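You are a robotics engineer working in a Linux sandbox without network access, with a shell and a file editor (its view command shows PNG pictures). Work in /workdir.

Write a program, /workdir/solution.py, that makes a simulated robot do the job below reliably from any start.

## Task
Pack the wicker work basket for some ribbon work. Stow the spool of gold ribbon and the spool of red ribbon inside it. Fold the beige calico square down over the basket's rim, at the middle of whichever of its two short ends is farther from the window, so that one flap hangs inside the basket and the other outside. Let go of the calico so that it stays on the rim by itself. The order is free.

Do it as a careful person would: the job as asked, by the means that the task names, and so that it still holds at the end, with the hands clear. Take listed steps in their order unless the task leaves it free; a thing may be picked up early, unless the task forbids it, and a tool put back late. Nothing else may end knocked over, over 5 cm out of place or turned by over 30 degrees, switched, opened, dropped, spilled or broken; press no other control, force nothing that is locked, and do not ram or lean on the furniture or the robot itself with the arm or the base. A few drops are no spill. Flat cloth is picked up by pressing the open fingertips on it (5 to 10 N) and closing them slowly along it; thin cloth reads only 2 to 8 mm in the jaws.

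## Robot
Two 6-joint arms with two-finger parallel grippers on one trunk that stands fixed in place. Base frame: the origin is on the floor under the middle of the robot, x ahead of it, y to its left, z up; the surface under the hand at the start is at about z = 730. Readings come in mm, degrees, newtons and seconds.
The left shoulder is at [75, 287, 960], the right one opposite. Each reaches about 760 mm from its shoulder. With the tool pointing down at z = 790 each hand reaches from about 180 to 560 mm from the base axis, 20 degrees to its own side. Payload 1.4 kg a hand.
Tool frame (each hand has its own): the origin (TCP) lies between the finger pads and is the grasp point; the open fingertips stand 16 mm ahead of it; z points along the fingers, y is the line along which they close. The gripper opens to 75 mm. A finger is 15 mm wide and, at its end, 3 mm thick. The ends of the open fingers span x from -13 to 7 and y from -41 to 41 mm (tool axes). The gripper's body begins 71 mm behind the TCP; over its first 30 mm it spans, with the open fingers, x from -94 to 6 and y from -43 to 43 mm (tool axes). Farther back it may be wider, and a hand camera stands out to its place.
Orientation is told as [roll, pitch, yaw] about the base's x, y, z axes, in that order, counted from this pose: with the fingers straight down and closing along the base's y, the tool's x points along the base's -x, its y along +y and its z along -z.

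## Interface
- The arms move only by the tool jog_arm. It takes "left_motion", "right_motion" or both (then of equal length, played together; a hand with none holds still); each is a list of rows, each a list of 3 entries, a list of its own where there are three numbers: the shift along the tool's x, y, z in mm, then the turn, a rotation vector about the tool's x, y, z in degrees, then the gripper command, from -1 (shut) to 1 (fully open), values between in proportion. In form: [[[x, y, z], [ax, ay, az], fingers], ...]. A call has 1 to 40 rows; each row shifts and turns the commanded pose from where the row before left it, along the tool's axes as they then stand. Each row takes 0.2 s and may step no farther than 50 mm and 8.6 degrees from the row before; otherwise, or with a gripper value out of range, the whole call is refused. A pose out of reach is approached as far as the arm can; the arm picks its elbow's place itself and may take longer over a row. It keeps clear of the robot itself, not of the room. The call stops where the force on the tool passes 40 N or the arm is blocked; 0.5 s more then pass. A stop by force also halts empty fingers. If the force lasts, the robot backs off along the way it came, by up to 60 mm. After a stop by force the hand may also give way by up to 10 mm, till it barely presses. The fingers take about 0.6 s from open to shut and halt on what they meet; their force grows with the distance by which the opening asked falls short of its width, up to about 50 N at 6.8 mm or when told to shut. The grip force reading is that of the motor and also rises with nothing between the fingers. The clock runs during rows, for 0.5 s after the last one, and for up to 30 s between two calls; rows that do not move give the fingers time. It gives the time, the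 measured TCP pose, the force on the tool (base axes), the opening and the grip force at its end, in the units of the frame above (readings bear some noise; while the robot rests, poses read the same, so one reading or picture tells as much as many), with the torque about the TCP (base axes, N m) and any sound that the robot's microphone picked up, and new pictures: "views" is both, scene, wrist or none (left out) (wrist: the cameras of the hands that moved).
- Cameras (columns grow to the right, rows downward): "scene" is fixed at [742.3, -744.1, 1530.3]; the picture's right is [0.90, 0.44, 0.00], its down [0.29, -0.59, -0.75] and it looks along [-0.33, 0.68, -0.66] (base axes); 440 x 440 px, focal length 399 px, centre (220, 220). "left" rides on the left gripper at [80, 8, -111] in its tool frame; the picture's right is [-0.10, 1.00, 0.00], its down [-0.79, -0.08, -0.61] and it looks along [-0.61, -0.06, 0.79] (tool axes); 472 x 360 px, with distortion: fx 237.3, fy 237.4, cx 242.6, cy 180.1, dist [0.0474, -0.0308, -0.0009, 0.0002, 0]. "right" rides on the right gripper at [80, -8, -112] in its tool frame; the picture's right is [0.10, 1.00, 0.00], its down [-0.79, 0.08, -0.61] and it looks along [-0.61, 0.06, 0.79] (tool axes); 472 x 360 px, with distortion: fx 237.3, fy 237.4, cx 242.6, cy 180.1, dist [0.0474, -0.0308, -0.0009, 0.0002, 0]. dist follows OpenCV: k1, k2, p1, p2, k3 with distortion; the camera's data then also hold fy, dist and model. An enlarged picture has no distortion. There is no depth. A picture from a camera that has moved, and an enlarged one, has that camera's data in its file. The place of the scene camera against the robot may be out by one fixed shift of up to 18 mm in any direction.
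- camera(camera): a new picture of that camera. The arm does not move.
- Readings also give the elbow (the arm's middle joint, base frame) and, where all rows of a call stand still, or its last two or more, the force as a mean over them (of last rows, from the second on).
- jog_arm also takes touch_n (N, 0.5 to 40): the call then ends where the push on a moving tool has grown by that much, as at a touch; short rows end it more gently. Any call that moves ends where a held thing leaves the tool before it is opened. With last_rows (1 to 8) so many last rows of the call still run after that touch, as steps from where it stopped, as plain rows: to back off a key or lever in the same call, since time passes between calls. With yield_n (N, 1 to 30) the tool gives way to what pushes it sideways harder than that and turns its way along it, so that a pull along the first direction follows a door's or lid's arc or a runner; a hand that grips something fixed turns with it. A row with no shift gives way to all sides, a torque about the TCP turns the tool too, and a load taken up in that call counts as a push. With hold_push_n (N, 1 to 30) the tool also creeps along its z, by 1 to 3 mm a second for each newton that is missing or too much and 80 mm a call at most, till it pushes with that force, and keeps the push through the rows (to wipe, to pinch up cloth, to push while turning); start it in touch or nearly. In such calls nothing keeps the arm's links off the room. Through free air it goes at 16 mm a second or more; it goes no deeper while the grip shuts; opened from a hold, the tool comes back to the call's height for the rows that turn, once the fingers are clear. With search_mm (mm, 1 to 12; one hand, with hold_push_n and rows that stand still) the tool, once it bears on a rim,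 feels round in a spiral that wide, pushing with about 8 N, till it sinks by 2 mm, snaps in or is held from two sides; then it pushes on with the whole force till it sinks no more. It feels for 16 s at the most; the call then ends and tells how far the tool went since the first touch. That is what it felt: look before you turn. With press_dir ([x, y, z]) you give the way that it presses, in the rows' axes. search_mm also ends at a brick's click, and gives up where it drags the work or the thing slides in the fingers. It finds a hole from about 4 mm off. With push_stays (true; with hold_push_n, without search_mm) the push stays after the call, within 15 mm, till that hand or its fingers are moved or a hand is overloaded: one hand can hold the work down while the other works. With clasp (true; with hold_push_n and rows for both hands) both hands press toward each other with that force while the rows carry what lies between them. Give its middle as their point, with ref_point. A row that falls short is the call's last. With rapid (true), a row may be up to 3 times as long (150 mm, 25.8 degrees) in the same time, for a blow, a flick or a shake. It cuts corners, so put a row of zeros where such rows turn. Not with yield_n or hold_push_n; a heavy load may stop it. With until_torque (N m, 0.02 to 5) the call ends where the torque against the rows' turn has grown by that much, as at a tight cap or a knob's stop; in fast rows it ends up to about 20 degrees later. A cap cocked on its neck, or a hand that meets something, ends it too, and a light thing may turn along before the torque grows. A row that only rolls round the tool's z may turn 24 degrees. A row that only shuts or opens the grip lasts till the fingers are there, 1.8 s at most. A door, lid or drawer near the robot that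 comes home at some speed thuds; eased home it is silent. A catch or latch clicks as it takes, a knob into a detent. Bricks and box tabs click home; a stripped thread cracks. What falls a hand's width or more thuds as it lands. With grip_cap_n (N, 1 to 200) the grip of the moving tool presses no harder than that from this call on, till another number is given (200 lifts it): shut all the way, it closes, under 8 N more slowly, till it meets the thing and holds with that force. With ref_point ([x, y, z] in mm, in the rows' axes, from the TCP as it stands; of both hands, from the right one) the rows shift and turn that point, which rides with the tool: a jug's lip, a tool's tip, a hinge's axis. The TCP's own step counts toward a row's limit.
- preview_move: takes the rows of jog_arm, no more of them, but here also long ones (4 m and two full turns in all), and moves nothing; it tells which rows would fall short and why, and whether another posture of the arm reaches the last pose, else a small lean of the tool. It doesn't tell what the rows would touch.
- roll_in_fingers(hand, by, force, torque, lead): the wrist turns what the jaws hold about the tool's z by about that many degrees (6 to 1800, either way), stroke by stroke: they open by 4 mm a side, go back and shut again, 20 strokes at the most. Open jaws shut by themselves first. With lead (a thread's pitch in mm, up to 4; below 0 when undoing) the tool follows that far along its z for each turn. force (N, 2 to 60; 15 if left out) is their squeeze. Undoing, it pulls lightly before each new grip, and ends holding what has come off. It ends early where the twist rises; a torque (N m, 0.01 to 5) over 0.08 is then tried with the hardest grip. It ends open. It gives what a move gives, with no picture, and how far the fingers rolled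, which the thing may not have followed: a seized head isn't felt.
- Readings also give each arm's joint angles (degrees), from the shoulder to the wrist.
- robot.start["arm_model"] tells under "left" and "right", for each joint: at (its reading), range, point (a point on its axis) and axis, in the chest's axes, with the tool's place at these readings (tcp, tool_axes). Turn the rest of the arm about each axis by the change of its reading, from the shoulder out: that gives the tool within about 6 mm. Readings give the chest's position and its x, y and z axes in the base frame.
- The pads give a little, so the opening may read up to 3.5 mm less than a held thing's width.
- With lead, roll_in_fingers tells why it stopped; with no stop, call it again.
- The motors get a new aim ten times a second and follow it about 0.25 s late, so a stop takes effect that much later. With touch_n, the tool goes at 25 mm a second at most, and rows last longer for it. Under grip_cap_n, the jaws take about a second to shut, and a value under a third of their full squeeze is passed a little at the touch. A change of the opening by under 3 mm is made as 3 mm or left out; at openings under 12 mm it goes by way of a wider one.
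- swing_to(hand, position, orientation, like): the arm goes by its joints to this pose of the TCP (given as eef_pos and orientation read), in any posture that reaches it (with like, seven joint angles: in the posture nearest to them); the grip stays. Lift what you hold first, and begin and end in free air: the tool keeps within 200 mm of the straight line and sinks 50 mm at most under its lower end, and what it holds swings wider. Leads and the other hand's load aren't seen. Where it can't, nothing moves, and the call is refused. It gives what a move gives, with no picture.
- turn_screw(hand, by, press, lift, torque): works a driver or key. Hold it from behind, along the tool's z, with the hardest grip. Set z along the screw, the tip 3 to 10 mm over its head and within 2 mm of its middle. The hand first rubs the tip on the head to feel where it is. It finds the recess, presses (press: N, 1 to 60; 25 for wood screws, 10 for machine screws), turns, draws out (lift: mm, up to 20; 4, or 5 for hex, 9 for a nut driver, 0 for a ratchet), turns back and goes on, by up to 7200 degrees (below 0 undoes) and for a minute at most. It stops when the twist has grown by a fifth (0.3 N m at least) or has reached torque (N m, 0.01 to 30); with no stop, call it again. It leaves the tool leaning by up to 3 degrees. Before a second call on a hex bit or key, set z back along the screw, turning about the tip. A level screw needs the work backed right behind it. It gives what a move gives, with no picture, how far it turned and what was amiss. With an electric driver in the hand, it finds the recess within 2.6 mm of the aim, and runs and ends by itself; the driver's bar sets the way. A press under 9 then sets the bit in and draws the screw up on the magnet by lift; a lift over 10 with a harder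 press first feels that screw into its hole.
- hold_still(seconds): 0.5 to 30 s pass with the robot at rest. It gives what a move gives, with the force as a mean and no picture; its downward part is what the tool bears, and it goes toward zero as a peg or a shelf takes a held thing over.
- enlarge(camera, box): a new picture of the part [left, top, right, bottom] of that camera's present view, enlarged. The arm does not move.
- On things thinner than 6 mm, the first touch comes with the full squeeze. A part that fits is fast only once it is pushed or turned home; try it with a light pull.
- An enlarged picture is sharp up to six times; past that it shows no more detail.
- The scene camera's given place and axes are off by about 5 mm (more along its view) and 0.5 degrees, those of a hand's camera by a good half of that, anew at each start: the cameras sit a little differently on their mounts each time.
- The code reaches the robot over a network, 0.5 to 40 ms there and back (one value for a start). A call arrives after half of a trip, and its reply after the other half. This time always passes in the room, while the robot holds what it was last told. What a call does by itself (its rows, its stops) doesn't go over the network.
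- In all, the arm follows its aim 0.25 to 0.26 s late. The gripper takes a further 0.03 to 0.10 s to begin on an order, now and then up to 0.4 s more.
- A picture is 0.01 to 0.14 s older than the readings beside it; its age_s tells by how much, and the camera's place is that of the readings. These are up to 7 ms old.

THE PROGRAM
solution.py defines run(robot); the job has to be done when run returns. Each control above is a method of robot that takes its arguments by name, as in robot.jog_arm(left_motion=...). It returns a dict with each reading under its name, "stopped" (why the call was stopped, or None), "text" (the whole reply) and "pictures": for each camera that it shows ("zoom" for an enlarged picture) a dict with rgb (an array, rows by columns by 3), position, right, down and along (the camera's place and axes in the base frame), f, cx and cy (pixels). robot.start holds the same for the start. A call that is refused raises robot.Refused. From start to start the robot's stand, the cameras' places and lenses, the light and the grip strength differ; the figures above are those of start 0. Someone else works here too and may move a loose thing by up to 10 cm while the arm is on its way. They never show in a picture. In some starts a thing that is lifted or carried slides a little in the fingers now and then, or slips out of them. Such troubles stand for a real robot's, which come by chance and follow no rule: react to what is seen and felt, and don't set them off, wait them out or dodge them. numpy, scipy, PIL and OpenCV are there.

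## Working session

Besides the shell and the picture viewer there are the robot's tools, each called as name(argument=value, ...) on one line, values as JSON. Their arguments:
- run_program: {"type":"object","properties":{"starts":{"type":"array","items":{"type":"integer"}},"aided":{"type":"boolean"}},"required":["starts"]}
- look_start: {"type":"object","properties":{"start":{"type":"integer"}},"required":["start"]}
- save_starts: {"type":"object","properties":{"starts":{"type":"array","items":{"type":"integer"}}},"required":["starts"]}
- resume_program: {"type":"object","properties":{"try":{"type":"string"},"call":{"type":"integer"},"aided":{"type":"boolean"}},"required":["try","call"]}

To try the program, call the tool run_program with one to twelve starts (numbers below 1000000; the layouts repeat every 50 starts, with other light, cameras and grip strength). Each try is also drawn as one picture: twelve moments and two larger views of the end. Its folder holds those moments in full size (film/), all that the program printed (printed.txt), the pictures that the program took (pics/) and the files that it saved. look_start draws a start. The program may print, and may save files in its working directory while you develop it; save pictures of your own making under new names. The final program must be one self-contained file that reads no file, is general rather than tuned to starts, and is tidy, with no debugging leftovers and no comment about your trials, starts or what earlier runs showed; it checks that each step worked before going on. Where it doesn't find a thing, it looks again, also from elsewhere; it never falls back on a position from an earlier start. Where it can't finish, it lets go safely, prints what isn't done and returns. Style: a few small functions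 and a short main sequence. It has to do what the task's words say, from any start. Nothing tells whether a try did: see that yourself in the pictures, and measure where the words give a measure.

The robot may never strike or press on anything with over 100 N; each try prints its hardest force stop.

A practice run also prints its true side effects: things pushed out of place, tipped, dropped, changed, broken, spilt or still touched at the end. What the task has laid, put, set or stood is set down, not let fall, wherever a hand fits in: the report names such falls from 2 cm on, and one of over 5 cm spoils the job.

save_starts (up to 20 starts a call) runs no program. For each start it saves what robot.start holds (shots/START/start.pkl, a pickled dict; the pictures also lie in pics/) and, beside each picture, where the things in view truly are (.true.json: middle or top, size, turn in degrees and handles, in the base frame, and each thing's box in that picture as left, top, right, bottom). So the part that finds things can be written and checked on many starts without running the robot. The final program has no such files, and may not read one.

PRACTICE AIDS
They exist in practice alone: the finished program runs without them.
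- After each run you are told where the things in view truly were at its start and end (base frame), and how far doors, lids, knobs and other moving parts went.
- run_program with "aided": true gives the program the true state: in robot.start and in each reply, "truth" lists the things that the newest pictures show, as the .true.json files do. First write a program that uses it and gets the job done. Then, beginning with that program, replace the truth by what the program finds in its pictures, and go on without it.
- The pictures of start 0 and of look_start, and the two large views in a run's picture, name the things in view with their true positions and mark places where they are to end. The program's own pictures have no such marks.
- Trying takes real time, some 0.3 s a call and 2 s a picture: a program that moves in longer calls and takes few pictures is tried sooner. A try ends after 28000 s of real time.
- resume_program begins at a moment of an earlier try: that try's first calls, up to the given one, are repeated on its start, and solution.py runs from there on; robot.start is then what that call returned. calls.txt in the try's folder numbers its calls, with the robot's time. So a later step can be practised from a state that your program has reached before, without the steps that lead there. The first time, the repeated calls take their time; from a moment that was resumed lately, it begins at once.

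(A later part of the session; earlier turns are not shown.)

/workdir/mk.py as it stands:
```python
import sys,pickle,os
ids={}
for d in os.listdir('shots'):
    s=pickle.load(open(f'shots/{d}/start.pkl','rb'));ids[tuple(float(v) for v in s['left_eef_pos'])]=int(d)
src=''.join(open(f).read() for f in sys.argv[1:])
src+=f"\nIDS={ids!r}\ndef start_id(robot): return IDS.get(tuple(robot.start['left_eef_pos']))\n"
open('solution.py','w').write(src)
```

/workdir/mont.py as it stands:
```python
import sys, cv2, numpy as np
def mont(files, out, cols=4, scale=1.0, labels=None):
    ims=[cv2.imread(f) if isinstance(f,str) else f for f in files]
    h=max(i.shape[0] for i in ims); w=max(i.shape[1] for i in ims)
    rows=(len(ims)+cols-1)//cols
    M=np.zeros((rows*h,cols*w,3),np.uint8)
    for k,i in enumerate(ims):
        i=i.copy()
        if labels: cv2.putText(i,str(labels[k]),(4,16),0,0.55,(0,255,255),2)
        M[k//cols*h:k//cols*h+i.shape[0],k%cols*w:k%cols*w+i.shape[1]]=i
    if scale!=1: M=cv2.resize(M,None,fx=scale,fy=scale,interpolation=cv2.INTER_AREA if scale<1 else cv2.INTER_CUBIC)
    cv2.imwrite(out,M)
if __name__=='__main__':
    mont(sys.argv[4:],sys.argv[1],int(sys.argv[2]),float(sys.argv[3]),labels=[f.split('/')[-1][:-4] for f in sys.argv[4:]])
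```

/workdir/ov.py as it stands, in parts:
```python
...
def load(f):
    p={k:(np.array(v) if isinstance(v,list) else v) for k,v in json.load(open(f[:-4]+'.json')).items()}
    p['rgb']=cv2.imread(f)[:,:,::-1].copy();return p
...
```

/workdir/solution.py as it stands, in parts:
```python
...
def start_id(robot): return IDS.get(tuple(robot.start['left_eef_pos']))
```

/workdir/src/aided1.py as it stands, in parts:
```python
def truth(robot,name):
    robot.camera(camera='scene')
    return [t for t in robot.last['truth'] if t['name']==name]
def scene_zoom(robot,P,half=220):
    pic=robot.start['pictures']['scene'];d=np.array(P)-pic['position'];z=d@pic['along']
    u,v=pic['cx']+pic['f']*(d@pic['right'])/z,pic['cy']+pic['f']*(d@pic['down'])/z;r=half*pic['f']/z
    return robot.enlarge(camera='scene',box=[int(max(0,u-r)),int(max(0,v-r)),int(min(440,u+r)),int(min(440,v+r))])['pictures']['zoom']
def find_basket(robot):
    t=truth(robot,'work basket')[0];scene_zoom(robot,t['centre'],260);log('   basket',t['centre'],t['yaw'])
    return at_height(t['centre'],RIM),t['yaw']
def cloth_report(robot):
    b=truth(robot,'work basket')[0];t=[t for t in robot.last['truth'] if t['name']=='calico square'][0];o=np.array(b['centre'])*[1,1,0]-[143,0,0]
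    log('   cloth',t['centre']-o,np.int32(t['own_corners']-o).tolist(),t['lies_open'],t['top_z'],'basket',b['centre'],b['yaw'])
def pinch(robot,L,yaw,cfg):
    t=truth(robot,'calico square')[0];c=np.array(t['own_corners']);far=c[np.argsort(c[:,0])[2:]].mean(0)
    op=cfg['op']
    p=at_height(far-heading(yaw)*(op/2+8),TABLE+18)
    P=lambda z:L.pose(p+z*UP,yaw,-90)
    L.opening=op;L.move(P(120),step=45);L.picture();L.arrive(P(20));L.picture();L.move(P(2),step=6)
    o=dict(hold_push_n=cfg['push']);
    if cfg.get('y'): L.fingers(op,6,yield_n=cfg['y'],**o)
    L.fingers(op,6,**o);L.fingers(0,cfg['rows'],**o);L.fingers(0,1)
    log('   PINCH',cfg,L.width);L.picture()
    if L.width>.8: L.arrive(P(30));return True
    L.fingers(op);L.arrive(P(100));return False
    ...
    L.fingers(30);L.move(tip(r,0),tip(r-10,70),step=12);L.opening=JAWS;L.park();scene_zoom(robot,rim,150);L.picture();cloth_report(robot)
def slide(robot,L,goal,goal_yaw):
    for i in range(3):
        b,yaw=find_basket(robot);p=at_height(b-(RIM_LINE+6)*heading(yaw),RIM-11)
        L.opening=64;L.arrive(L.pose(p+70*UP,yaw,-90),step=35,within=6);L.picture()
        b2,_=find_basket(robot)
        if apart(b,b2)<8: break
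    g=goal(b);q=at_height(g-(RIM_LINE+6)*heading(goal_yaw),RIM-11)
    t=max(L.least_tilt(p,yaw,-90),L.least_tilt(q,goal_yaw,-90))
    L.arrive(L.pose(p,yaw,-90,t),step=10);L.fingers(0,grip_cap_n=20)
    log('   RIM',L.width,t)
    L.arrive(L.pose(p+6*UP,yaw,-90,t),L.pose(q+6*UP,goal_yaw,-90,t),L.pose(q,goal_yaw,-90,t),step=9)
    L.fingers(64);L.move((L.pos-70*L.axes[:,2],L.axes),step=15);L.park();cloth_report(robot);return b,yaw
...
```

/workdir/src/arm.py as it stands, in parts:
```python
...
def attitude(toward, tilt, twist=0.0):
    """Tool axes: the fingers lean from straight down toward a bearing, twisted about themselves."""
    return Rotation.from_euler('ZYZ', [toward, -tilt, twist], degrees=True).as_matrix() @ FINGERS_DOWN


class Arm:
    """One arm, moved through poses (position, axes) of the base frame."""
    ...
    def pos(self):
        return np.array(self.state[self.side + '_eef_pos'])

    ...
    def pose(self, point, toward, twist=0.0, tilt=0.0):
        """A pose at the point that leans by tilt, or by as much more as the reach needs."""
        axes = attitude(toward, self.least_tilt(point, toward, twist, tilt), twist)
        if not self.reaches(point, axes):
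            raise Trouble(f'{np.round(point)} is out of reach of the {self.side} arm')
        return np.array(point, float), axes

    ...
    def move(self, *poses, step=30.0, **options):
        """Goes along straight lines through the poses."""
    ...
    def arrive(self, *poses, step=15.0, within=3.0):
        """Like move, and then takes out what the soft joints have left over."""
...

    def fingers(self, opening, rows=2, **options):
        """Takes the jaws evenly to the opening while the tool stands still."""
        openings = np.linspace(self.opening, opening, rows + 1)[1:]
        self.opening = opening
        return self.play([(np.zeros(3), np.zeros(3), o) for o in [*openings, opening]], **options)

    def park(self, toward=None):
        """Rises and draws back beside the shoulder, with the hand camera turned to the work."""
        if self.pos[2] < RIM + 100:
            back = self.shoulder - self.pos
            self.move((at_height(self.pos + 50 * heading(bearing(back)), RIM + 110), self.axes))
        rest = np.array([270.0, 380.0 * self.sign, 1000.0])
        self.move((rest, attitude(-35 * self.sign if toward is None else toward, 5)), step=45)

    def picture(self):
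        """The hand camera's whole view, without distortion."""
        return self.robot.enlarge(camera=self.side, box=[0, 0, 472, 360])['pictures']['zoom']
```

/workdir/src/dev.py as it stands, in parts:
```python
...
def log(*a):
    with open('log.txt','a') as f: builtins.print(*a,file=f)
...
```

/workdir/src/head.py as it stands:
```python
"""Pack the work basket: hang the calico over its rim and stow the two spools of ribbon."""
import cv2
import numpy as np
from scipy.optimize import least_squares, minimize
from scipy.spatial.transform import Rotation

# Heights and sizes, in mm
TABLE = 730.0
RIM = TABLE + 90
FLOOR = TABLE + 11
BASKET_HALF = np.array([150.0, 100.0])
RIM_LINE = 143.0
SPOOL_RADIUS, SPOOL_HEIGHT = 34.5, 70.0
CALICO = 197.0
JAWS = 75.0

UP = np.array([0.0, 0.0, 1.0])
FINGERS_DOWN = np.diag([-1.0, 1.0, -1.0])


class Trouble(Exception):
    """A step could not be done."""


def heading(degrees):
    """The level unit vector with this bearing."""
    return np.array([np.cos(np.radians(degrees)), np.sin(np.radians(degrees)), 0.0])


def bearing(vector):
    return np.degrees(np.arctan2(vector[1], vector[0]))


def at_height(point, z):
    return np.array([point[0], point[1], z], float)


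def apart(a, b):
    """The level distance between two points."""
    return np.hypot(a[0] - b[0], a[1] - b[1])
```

View /workdir/runs/011_start3/film.png

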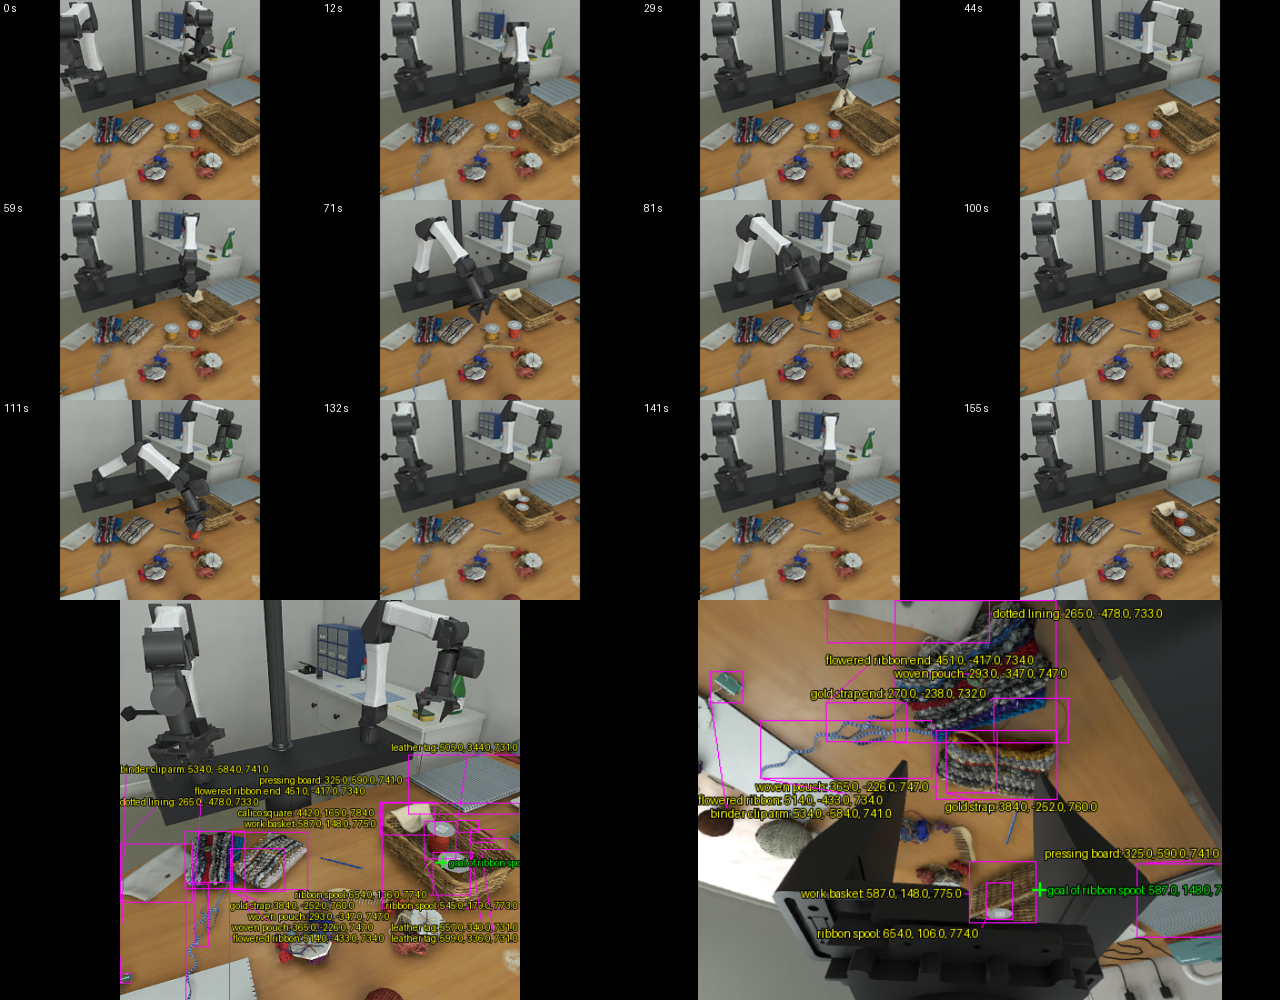

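```bash
cd /workdir && cat > pk.py <<'EOF'
import sys,pickle,glob,cv2
from mont import mont
def show(run,nums,out='view/a.png',cols=4,scale=1.0):
    ims=[];L=[]
    for n in nums:
        d=pickle.load(open(f'{run}/p{n:03d}.pkl','rb'));im=d['pic']['rgb'][:,:,::-1].copy()
        if im.shape[0]>360: im=cv2.resize(im,None,fx=360/im.shape[0],fy=360/im.shape[0],interpolation=cv2.INTER_AREA)
        if im.shape[1]>472: im=cv2.resize(im,None,fx=472/im.shape[1],fy=472/im.shape[1],interpolation=cv2.INTER_AREA)
        ims.append(im);L.append(f"{n} {d['tag'][:30]}")
    mont(ims,out,cols,scale,L)
if __name__=='__main__': show(sys.argv[1],[int(a) for a in sys.argv[4:]],cols=int(sys.argv[2]),scale=float(sys.argv[3]))
EOF
grep ' pic ' runs/011_start3/log.txt | grep -v truth | awk '{printf "%s:%s:%s ",$3,$4,$5}'; echo; grep ' pic ' runs/011_start0/log.txt | grep -v truth | awk '{printf "%s:%s:%s ",$3,$4,$5}'
```

```text
1:left:picture 2:left:picture 3:right:picture 5:scene:scene_zoom<find_basket 6:scene:scene_zoom 8:left:picture<pinch 9:left:picture<pinch 10:left:picture<pinch 12:scene:scene_zoom<find_basket<drape 13:scene:scene_zoom<drape 15:scene:scene_zoom<drape 16:scene:scene_zoom<drape 18:scene:scene_zoom<drape 19:left:picture<drape 22:scene:scene_zoom<find_basket<slide 23:left:picture<slide 25:scene:scene_zoom<find_basket<slide 28:scene:scene_zoom<stow 29:right:picture<stow 30:right:picture<stow 32:right:picture<stow 33:right:picture<stow 35:right:picture<stow 37:scene:scene_zoom<find_basket<stow 38:right:picture<stow 39:scene:scene_zoom<stow 41:right:picture<stow 44:scene:scene_zoom<stow 45:right:picture<stow 46:right:picture<stow 48:right:picture<stow 49:right:picture<stow 51:right:picture<stow 53:scene:scene_zoom<find_basket<stow 54:right:picture<stow 55:scene:scene_zoom<stow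 57:right:picture<stow 60:scene:scene_zoom<find_basket<slide 61:left:picture<slide 63:scene:scene_zoom<find_basket<slide 66:scene:scene_zoom<find_basket 67:left:picture 68:right:picture 
1:left:picture 2:left:picture 3:right:picture 5:scene:scene_zoom<find_basket 6:scene:scene_zoom 8:left:picture<pinch 9:left:picture<pinch 10:left:picture<pinch 12:left:picture<pinch 13:left:picture<pinch 14:left:picture<pinch 16:left:picture<pinch 17:left:picture<pinch 18:left:picture<pinch 
```

```bash
cd /workdir && python3 pk.py runs/011_start3 4 0.8 9 10 13 16 18 19 23 29 30 32 33 35 41 46 48 66
```

```text
(no output)
```

View /workdir/view/a.png

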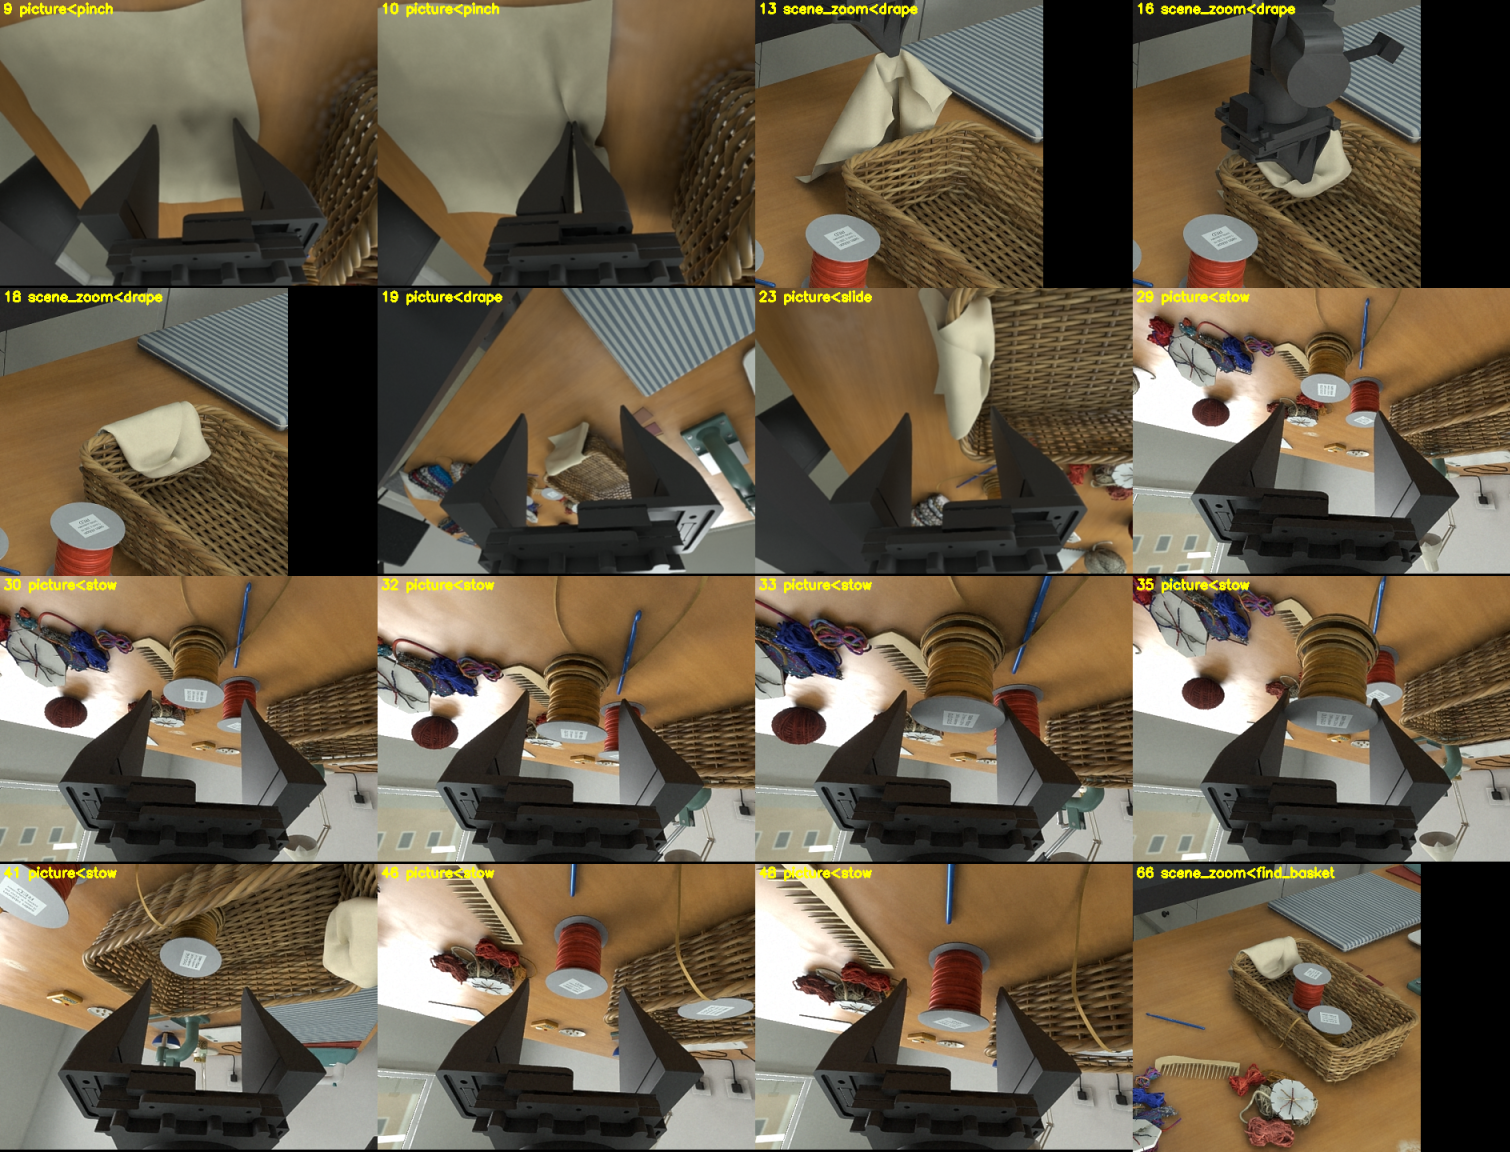

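```bash
cd /workdir && python3 pk.py runs/011_start0 3 0.9 8 9 10 13 14 18; grep -E 'pinch' runs/011_start3/log.txt | grep -v pic | cut -c1-170
```

```text
11 move<pinch l t 8.7 n 7 [355.8, 207.5, 864.4] [-1.0, -0.2, -89.3] F [-4.0, 1.7, -0.4] w 60.1 0.0 q [24, 17, 0, 110, 52, 89, -64]  
13 move<arrive<pinch l t 10.6 n 7 [370.0, 202.3, 770.0] [0.5, -0.3, -89.9] F [0.2, 0.4, 2.5] w 60.1 0.1 q [24, 31, 0, 116, 31, 90, -65]  
14 move<arrive<pinch l t 11.4 n 1 [362.4, 205.5, 765.4] [-0.1, 0.2, -90.0] F [2.0, -1.2, -0.1] w 60.1 0.0 q [24, 31, 0, 118, 30, 90, -65]  
15 move<arrive<pinch l t 12.1 n 1 [360.8, 206.5, 765.7] [-0.6, 0.3, -90.1] F [-0.1, 0.1, -2.0] w 60.1 0.1 q [24, 31, 0, 118, 31, 90, -65]  
16 move<arrive<pinch l t 12.8 n 1 [363.6, 205.3, 767.2] [-0.2, 0.2, -90.2] F [-1.7, 1.3, -1.0] w 60.1 0.0 q [24, 31, 0, 117, 31, 90, -65]  
18 move<pinch l t 14.0 n 3 [367.9, 202.5, 755.8] [0.6, -0.2, -90.2] F [-3.4, 1.2, 2.3] w 60.1 0.1 q [24, 33, 0, 117, 28, 90, -65]  
19 fingers<pinch l t 16.0 n 7 [369.7, 202.0, 749.9] [1.0, -0.2, -90.3] F [-2.6, 0.6, 8.7] w 59.7 0.0 q [24, 34, 0, 117, 27, 90, -65]  
20 fingers<pinch l t 17.9 n 7 [369.7, 201.9, 749.6] [1.0, 0.0, -90.3] F [-3.1, 0.6, 10.2] w 59.7 0.0 q [24, 34, 0, 117, 27, 90, -65]  
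21 fingers<pinch l t 22.2 n 13 [380.1, 200.3, 747.7] [3.4, 0.3, -90.4] F [-0.9, 1.1, 10.1] w 1.6 55.1 q [25, 34, 0, 117, 24, 91, -65]  
22 fingers<pinch l t 23.2 n 2 [380.1, 200.3, 747.7] [3.4, 0.3, -90.4] F [-1.1, 0.4, 9.9] w 1.6 55.2 q [25, 34, 0, 117, 24, 91, -65]  
24 move<arrive<pinch l t 24.4 n 3 [355.2, 204.5, 760.9] [-2.5, -0.3, -90.3] F [3.6, -2.2, -1.5] w 1.6 55.2 q [24, 32, 0, 117, 32, 88, -65]  
25 move<arrive<pinch l t 25.5 n 3 [358.7, 205.6, 774.3] [-1.3, -0.1, -90.0] F [-0.3, -0.5, -2.9] w 1.6 55.5 q [24, 29, 0, 117, 33, 89, -65]  
26 move<arrive<pinch l t 26.2 n 1 [362.6, 205.5, 778.5] [-0.1, 0.1, -89.8] F [0.1, 0.2, -1.9] w 1.6 54.9 q [24, 29, 0, 117, 33, 90, -65]  
```

View /workdir/view/a.png

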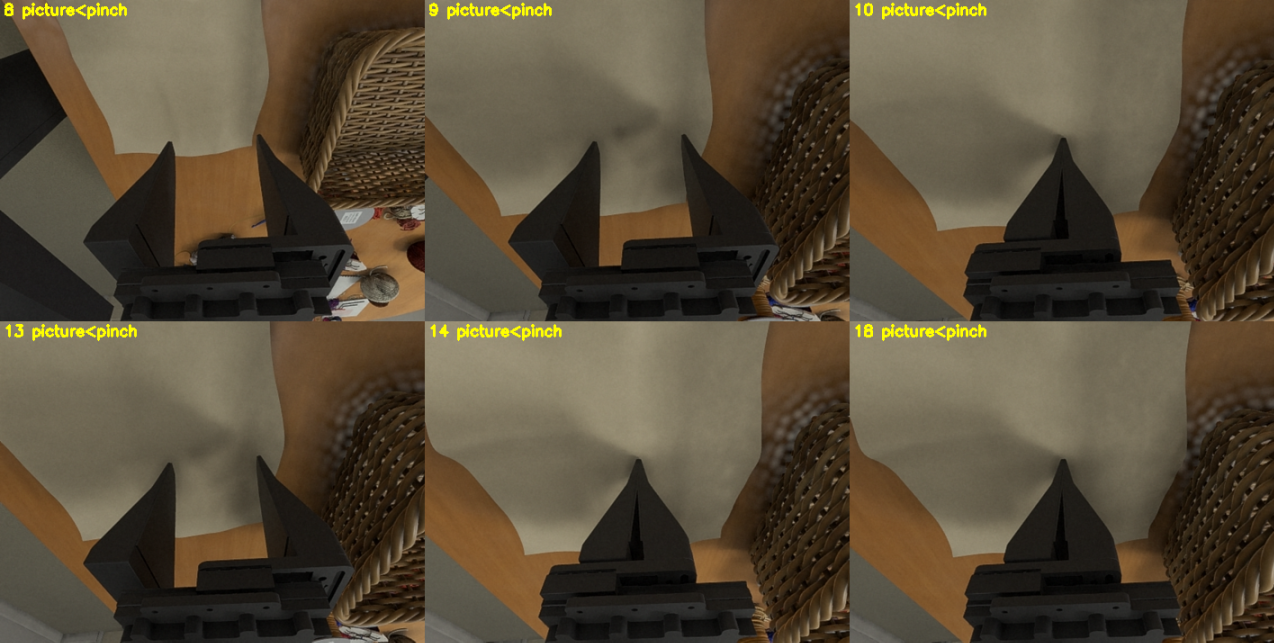

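```bash
cd /workdir && cat > src/lab1.py <<'EOF'

def cloth(robot):
    robot.camera(camera='scene')
    return [t for t in robot.last['truth'] if t['name']=='calico square'][0]
def run(robot):
    sid=start_id(robot)
    L=Arm(robot,'left')
    for op,tilt in [(60,-6),(60,6),(60,-3),(60,3),(60,0),(40,-3),(40,3),(40,0)]:
        c=cloth(robot);p=at_height(np.array(c['centre'])+[25,0,0],TABLE+18)
        P=lambda z:(p+z*UP,attitude(0,tilt,-90))
        L.opening=op;L.move(P(40));L.arrive(P(20));L.move(P(2),step=6)
        t0=np.array(L.state['left_ft_torque'])
        o=dict(hold_push_n=8)
        L.fingers(op,6,**o);a=L.pos;ra=L.state['left_orientation'];t1=np.array(L.state['left_ft_torque']);L.fingers(0,12,**o)
        d=cloth(robot)
        log('   LAB',op,tilt,'w',L.width,'z',a[2],L.pos[2],'dx',round(L.pos[0]-a[0],1),'roll',ra[0],L.state['left_orientation'][0],'T',t0,t1,'cloth',np.array(d['centre'])-c['centre'],c['top_z'],d['top_z'])
        L.picture()
        L.fingers(op,6,**o);L.move(P(45),step=15);L.arrive(P(40))
EOF
python3 mk.py src/head.py src/arm.py src/lab1.py src/dev.py
```

```text
(no output)
```

run_program(starts=[0,7,3], aided=true)

```text
start 0: the program ran to its end; ended at 184 s after 99 calls; force stops 0; side effects: none; picture: runs/012_start0/film.png
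truly, at the start (base frame, mm): ribbon spool middle [606.0, -193.0, 765.0], turned 32.0 degrees; work basket middle [705.0, 60.0, 775.0], turned 0.0 degrees; ribbon spool middle [640.0, -85.0, 765.0], turned -90.0 degrees; calico square middle [410.0, 101.0, 731.0], its own corners [[304.0, 201.0, 731.0], [306.0, 7.0, 732.0], [503.0, 8.0, 733.0], [501.0, 201.0, 732.0]], 100% lying open; woven pouch middle [393.0, -447.0, 747.0]; dotted lining middle [365.0, -578.0, 733.0], its own corners [[267.0, -512.0, 733.0], [368.0, -690.0, 734.0], [453.0, -621.0, 736.0], [373.0, -489.0, 746.0]], 100% lying open; gold strap end middle [370.0, -338.0, 732.0]; gold strap middle [484.0, -352.0, 760.0]; woven pouch middle [465.0, -326.0, 748.0]; flowered ribbon end middle [551.0, -518.0, 734.0]
truly, at the end (base frame, mm): ribbon spool middle [606.0, -193.0, 765.0], turned 32.0 degrees; work basket middle [705.0, 60.0, 775.0], turned 0.0 degrees; ribbon spool middle [640.0, -85.0, 765.0], turned -90.0 degrees; calico square middle [382.0, 123.0, 732.0], its own corners [[300.0, 242.0, 731.0], [268.0, 50.0, 732.0], [441.0, 13.0, 733.0], [492.0, 198.0, 732.0]], 97% lying open; leather tag middle [605.0, 244.0, 731.0], turned -82.0 degrees; leather tag middle [657.0, 240.0, 731.0], turned -91.0 degrees; woven pouch middle [393.0, -447.0, 747.0]; dotted lining middle [365.0, -578.0, 733.0], its own corners [[267.0, -512.0, 733.0], [368.0, -690.0, 734.0], [453.0, -621.0, 736.0], [373.0, -489.0, 746.0]], 100% lying open; leather tag middle [699.0, 236.0, 731.0], turned -100.0 degrees; crochet hook middle [560.0, -166.0, 732.0], turned -90.0 degrees; gold strap end middle [370.0, -338.0, 732.0]; gold ribbon middle [527.0, -208.0, 731.0]; gold strap middle [484.0, -352.0, 760.0]; woven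 pouch middle [465.0, -326.0, 748.0]; pressing board middle [425.0, 490.0, 741.0], turned -90.0 degrees; flowered ribbon end middle [551.0, -518.0, 734.0]

start 7: the program ran to its end; ended at 129 s after 99 calls; force stops 0; side effects: none; picture: runs/012_start7/film.png
truly, at the start (base frame, mm): ribbon spool middle [556.0, -143.0, 765.0], turned 32.0 degrees; work basket middle [655.0, 110.0, 775.0], turned 0.0 degrees; ribbon spool middle [590.0, -35.0, 765.0], turned -90.0 degrees; calico square middle [360.0, 151.0, 731.0], its own corners [[254.0, 251.0, 731.0], [256.0, 57.0, 732.0], [453.0, 58.0, 733.0], [451.0, 251.0, 732.0]], 100% lying open; woven pouch middle [343.0, -397.0, 747.0]; dotted lining middle [315.0, -528.0, 733.0], its own corners [[217.0, -462.0, 733.0], [318.0, -640.0, 734.0], [403.0, -571.0, 736.0], [323.0, -439.0, 746.0]], 100% lying open; gold strap end middle [320.0, -288.0, 732.0]; gold strap middle [434.0, -302.0, 760.0]; woven pouch middle [415.0, -276.0, 748.0]; flowered ribbon end middle [501.0, -468.0, 734.0]; flowered ribbon middle [564.0, -483.0, 734.0]; leather tag middle [607.0, 290.0, 731.0], turned -91.0 degrees; crochet hook middle [510.0, -116.0, 732.0], turned -90.0 degrees; gold ribbon middle [477.0, -158.0, 731.0]
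truly, at the end (base frame, mm): ribbon spool middle [556.0, -143.0, 765.0], turned 32.0 degrees; work basket middle [655.0, 110.0, 775.0], turned 0.0 degrees; ribbon spool middle [590.0, -35.0, 765.0], turned -90.0 degrees; calico square middle [379.0, 174.0, 733.0], its own corners [[295.0, 282.0, 731.0], [276.0, 88.0, 732.0], [467.0, 89.0, 733.0], [454.0, 269.0, 732.0]], 87% lying open; leather tag middle [607.0, 290.0, 731.0], turned -91.0 degrees; leather tag middle [649.0, 286.0, 731.0], turned -100.0 degrees; woven pouch middle [343.0, -397.0, 747.0]; dotted lining middle [315.0, -528.0, 733.0], its own corners [[217.0, -462.0, 733.0], [318.0, -640.0, 734.0], [403.0, -571.0, 736.0], [323.0, -439.0, 746.0]], 100% lying open; crochet hook middle [510.0, -116.0, 732.0], turned -90.0 degrees; gold strap end middle [320.0, -288.0, 732.0]; gold strap middle [434.0, -302.0, 760.0]; woven pouch middle [415.0, -276.0, 748.0]; gold ribbon middle [477.0, -158.0, 731.0]; flowered ribbon end middle [501.0, -468.0, 734.0]; pressing board middle [375.0, 540.0, 741.0], turned -90.0 degrees; mustard-yellow yarn hank middle [720.0, -52.0, 737.0], turned -90.0 degrees

start 3: the program ran to its end; ended at 134 s after 95 calls; force stops 0; side effects: none; picture: runs/012_start3/film.png
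truly, at the start (base frame, mm): ribbon spool middle [506.0, -93.0, 765.0], turned 32.0 degrees; work basket middle [605.0, 160.0, 775.0], turned 0.0 degrees; ribbon spool middle [540.0, 15.0, 765.0], turned -90.0 degrees; calico square middle [310.0, 201.0, 731.0], its own corners [[204.0, 301.0, 731.0], [206.0, 107.0, 732.0], [403.0, 108.0, 733.0], [401.0, 301.0, 732.0]], 100% lying open; woven pouch middle [293.0, -347.0, 747.0]; dotted lining middle [265.0, -478.0, 733.0], its own corners [[167.0, -412.0, 733.0], [268.0, -590.0, 734.0], [353.0, -521.0, 736.0], [273.0, -389.0, 746.0]], 100% lying open; gold strap middle [384.0, -252.0, 760.0]; flowered ribbon end middle [451.0, -418.0, 734.0]; gold strap end middle [270.0, -238.0, 732.0]; woven pouch middle [365.0, -226.0, 748.0]; flowered ribbon middle [514.0, -433.0, 734.0]; leather tag middle [505.0, 344.0, 731.0], turned -82.0 degrees; binder clip arm middle [534.0, -584.0, 741.0], turned to -0.0 degrees (shut 0.0, open 34.0); crochet hook middle [460.0, -66.0, 732.0], turned -90.0 degrees; binder clip middle [537.0, -584.0, 735.0], turned -98.0 degrees; gold ribbon middle [427.0, -108.0, 731.0]
truly, at the end (base frame, mm): ribbon spool middle [506.0, -93.0, 765.0], turned 32.0 degrees; work basket middle [605.0, 160.0, 775.0], turned 0.0 degrees; ribbon spool middle [540.0, 15.0, 765.0], turned -90.0 degrees; calico square middle [336.0, 230.0, 734.0], its own corners [[259.0, 337.0, 731.0], [238.0, 144.0, 732.0], [424.0, 155.0, 733.0], [384.0, 329.0, 732.0]], 79% lying open; leather tag middle [505.0, 344.0, 731.0], turned -82.0 degrees; leather tag middle [599.0, 336.0, 731.0], turned -100.0 degrees; woven pouch middle [293.0, -347.0, 747.0]; dotted lining middle [265.0, -478.0, 733.0], its own corners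 [[167.0, -412.0, 733.0], [268.0, -590.0, 734.0], [353.0, -521.0, 736.0], [273.0, -389.0, 746.0]], 100% lying open; gold strap middle [384.0, -252.0, 760.0]; flowered ribbon end middle [451.0, -418.0, 734.0]; crochet hook middle [460.0, -66.0, 732.0], turned -90.0 degrees; gold strap end middle [270.0, -238.0, 732.0]; woven pouch middle [365.0, -226.0, 748.0]; flowered ribbon middle [514.0, -433.0, 734.0]; pressing board middle [325.0, 590.0, 741.0], turned -90.0 degrees; gold ribbon middle [427.0, -108.0, 731.0]
truly, parts that move: binder clip arm turns from 0 (shut) to 34 (open) degrees: -0 at the start, -0 to -0 on the way, -0 at the end
```

```bash
cd /workdir && grep -hE 'LAB|START' runs/012_start*/log.txt | cut -c1-190
```

```text
START 0
   LAB 60 -6 w 6.0 z 750.6 748.1 dx 10.4 roll -5.3 -2.7 T [0.   0.02 0.02] [-0.05 -0.16 -0.03] cloth [ 7. -2.  2.] 734.0 754.0
   LAB 60 6 w 2.5 z 751.4 747.2 dx 9.4 roll 5.3 7.6 T [-0.05  0.11  0.02] [-0.13  0.26 -0.01] cloth [16. -3.  3.] 744.0 758.0
   LAB 60 -3 w 4.3 z 748.4 748.2 dx 1.5 roll -2.7 -2.2 T [ 0.07 -0.03  0.05] [-0.05 -0.06  0.01] cloth [10.  0.  4.] 749.0 759.0
   LAB 60 3 w 2.0 z 750.4 747.4 dx 3.4 roll 3.3 3.9 T [-0.05  0.15  0.01] [-0.12  0.19 -0.02] cloth [12. -1.  2.] 755.0 760.0
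   LAB 60 0 w 2.0 z 749.3 747.8 dx -0.3 roll 0.0 0.1 T [0.03 0.03 0.01] [-0.06  0.22  0.02] cloth [ 9. -1.  3.] 753.0 757.0
   LAB 40 -3 w 4.0 z 748.2 748.0 dx 1.6 roll -2.8 -2.3 T [0.07 0.01 0.02] [-0.05 -0.14 -0.02] cloth [ 6. -1.  3.] 754.0 758.0
   LAB 40 3 w 1.8 z 749.6 747.4 dx 3.0 roll 3.1 3.9 T [0.02 0.06 0.04] [-0.14  0.14 -0.02] cloth [9. 0. 2.] 756.0 756.0
   LAB 40 0 w 1.8 z 748.7 747.4 dx 4.8 roll 0.3 1.6 T [0.07 0.02 0.05] [-0.11  0.13  0.04] cloth [10. -1.  3.] 753.0 756.0
START 3
   LAB 60 -6 w 0.0 z 750.6 744.7 dx 8.5 roll -6.0 -4.2 T [-0.05 -0.08 -0.02] [-0.06 -0.05 -0.02] cloth [-13.   0.   0.] 734.0 749.0
   LAB 60 6 w 2.0 z 749.1 748.6 dx 3.2 roll 6.2 6.7 T [-0.01  0.02  0.  ] [-0.05  0.34  0.08] cloth [13.  4.  5.] 735.0 759.0
   LAB 60 -3 w 2.0 z 750.1 746.0 dx 8.7 roll -2.4 -0.5 T [-0.05  0.    0.02] [-0.06 -0.08 -0.05] cloth [10.  2.  2.] 745.0 757.0
   LAB 60 3 w 2.3 z 749.1 747.9 dx 12.8 roll 3.0 5.5 T [ 0.    0.   -0.04] [-0.09 -0.02 -0.05] cloth [10.  3.  1.] 753.0 766.0
   LAB 60 0 w 2.0 z 749.4 747.0 dx 10.0 roll 0.3 2.1 T [-0.02  0.   -0.03] [-0.05 -0.11 -0.01] cloth [6. 2. 1.] 753.0 763.0
   LAB 40 -3 w 1.6 z 748.7 745.6 dx 5.8 roll -2.6 -1.2 T [0.02 0.02 0.03] [-0.1   0.04  0.  ] cloth [5. 2. 0.] 757.0 762.0
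   LAB 40 3 w 2.0 z 748.7 747.9 dx 9.2 roll 2.9 4.7 T [-0.11 -0.02 -0.02] [-0.09 -0.02 -0.06] cloth [10.  2.  2.] 759.0 773.0
   LAB 40 0 w 5.1 z 748.7 747.4 dx 8.3 roll 0.1 2.0 T [-0.02  0.03 -0.05] [-0.1   0.   -0.06] cloth [ 5. -1.  0.] 754.0 761.0
START 7
   LAB 60 -6 w 1.6 z 749.2 744.6 dx 8.5 roll -5.8 -3.7 T [-0.04  0.05  0.01] [-0.08 -0.1   0.  ] cloth [-1.  1.  1.] 734.0 755.0
   LAB 60 6 w 2.0 z 748.0 746.8 dx 3.7 roll 5.4 6.0 T [0.02 0.16 0.07] [-0.13  0.35  0.04] cloth [13.  1.  3.] 746.0 757.0
   LAB 60 -3 w 1.6 z 748.3 745.1 dx 10.8 roll -2.7 -0.5 T [ 0.05 -0.01  0.04] [-0.03 -0.06 -0.03] cloth [2. 1. 1.] 747.0 758.0
   LAB 60 3 w 2.0 z 746.6 746.0 dx 4.0 roll 3.3 4.0 T [-0.01  0.06 -0.03] [-0.07 -0.03  0.02] cloth [13.  1.  3.] 753.0 758.0
   LAB 60 0 w 2.0 z 747.3 745.6 dx 12.9 roll -0.1 2.7 T [0.05 0.05 0.03] [-0.03 -0.16  0.  ] cloth [15.  1.  2.] 748.0 758.0
   LAB 40 -3 w 1.6 z 747.1 744.9 dx 7.2 roll -2.9 -1.2 T [0.08 0.06 0.07] [-0.08 -0.06 -0.02] cloth [7. 2. 1.] 749.0 754.0
   LAB 40 3 w 2.0 z 746.8 746.4 dx 2.2 roll 3.8 4.1 T [0.01 0.03 0.07] [-0.09  0.19  0.03] cloth [10.  1.  1.] 749.0 756.0
   LAB 40 0 w 2.0 z 747.2 745.6 dx 7.9 roll 0.0 1.8 T [0.08 0.04 0.01] [-0.08 -0.02 -0.02] cloth [11.  1.  1.] 750.0 755.0
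```

```bash
cd /workdir && python3 - <<'EOF'
s=open('src/arm.py').read()
s=s.replace('''    def fingers(self''','''    def shift(self, vector, step=15.0):
        """Shifts the aim as it stands, which after a press lies well beyond the tool."""
        return self.move((self.pos + vector, self.axes), step=step)

    def fingers(self''')
open('src/arm.py','w').write(s)
a=open('src/aided1.py').read()
i=a.index('def pinch');j=a.index('def slide')
a=a[:i]+'''def touch(L,p,yaw,tilt,push=6):
    P=lambda z:(p+z*UP,attitude(yaw,tilt,-90))
    L.arrive(P(20),within=5);L.move(P(2),step=8);L.fingers(L.opening,6,hold_push_n=push)
    A=L.axes
    return np.degrees(np.arcsin(A[:,2]@heading(yaw))),L.pos[2]
def level(L,p,yaw):
    L.opening=JAWS;o=[]
    for t in(7,-7): o.append(touch(L,p,yaw,t));L.shift(45*UP)
    (a,za),(b,zb)=o;e=(a+b)/2+np.degrees((zb-za)/(JAWS+3));log('   LEVEL',np.round(o,1).tolist(),round(e,1));return e
def pinch(robot,L,yaw,cfg):
    t=truth(robot,'calico square')[0];c=at_height(t['centre'],TABLE+18)
    L.move(L.pose(c+120*UP,yaw,-90),step=45);L.picture()
    e=level(L,c+20*heading(yaw),yaw)
    t=truth(robot,'calico square')[0];c=np.array(t['own_corners']);far=c[np.argsort(c[:,0])[2:]].mean(0)
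    op=cfg['op'];L.opening=op
    p=at_height(far-heading(yaw)*(op/2+8),TABLE+18)
    r=touch(L,p,yaw,e-1.5,8);x=L.pos[0]
    L.fingers(0,cfg['rows'],hold_push_n=8)
    log('   PINCH',cfg,L.width,np.round(r,1),'drift',L.pos[0]-x,'off',x-p[0],L.state['left_orientation'],'cloth moved',np.array(truth(robot,'calico square')[0]['centre'])-t['centre']);L.picture()
    L.shift(50*UP)
    return L.width>.8
def drape(robot,L,cfg):
    b,yaw=find_basket(robot);u=heading(yaw);rim=b-RIM_LINE*u
    def tip(a,z):
        q=rim+a*u+z*UP;_,A=L.pose(q+10*UP,yaw,-90,10);return L.pose(q-16*A[:,2],yaw,-90,10)
    r=cfg['rad'];h=cfg['high']
    L.move(tip(-90,40),tip(-45,h-10),tip(0,h),tip(30,h),step=15);scene_zoom(robot,rim,150);cloth_report(robot)
    L.arrive(tip(r*.6,r*.8),step=10);scene_zoom(robot,rim,150)
    L.arrive(*[tip(r*np.sin(a),r*np.cos(a)) for a in np.radians([60,90,110,130])],step=10);scene_zoom(robot,rim,150);cloth_report(robot)
    L.fingers(30);L.move(tip(r,0),tip(r-10,70),step=12);L.opening=JAWS;L.park();scene_zoom(robot,rim,150);cloth_report(robot)
    L.move((rim+[-190,0,110],attitude(0,10)),step=45);L.picture()
'''+a[j:]
i=a.index('def run')
a=a[:i]+'''def run(robot):
    sid=start_id(robot)
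    cfg=dict(op=50,rows=10,rad=60,high=90) if sid in(0,3,8) else dict(op=40,rows=10,rad=75,high=100)
    L,R=Arm(robot,'left'),Arm(robot,'right')
    b,yaw=find_basket(robot)
    if pinch(robot,L,yaw,cfg): drape(robot,L,cfg)
'''
open('src/lab2.py','w').write(a)
EOF
python3 mk.py src/head.py src/arm.py src/lab2.py src/dev.py
```

```text
(no output)
```

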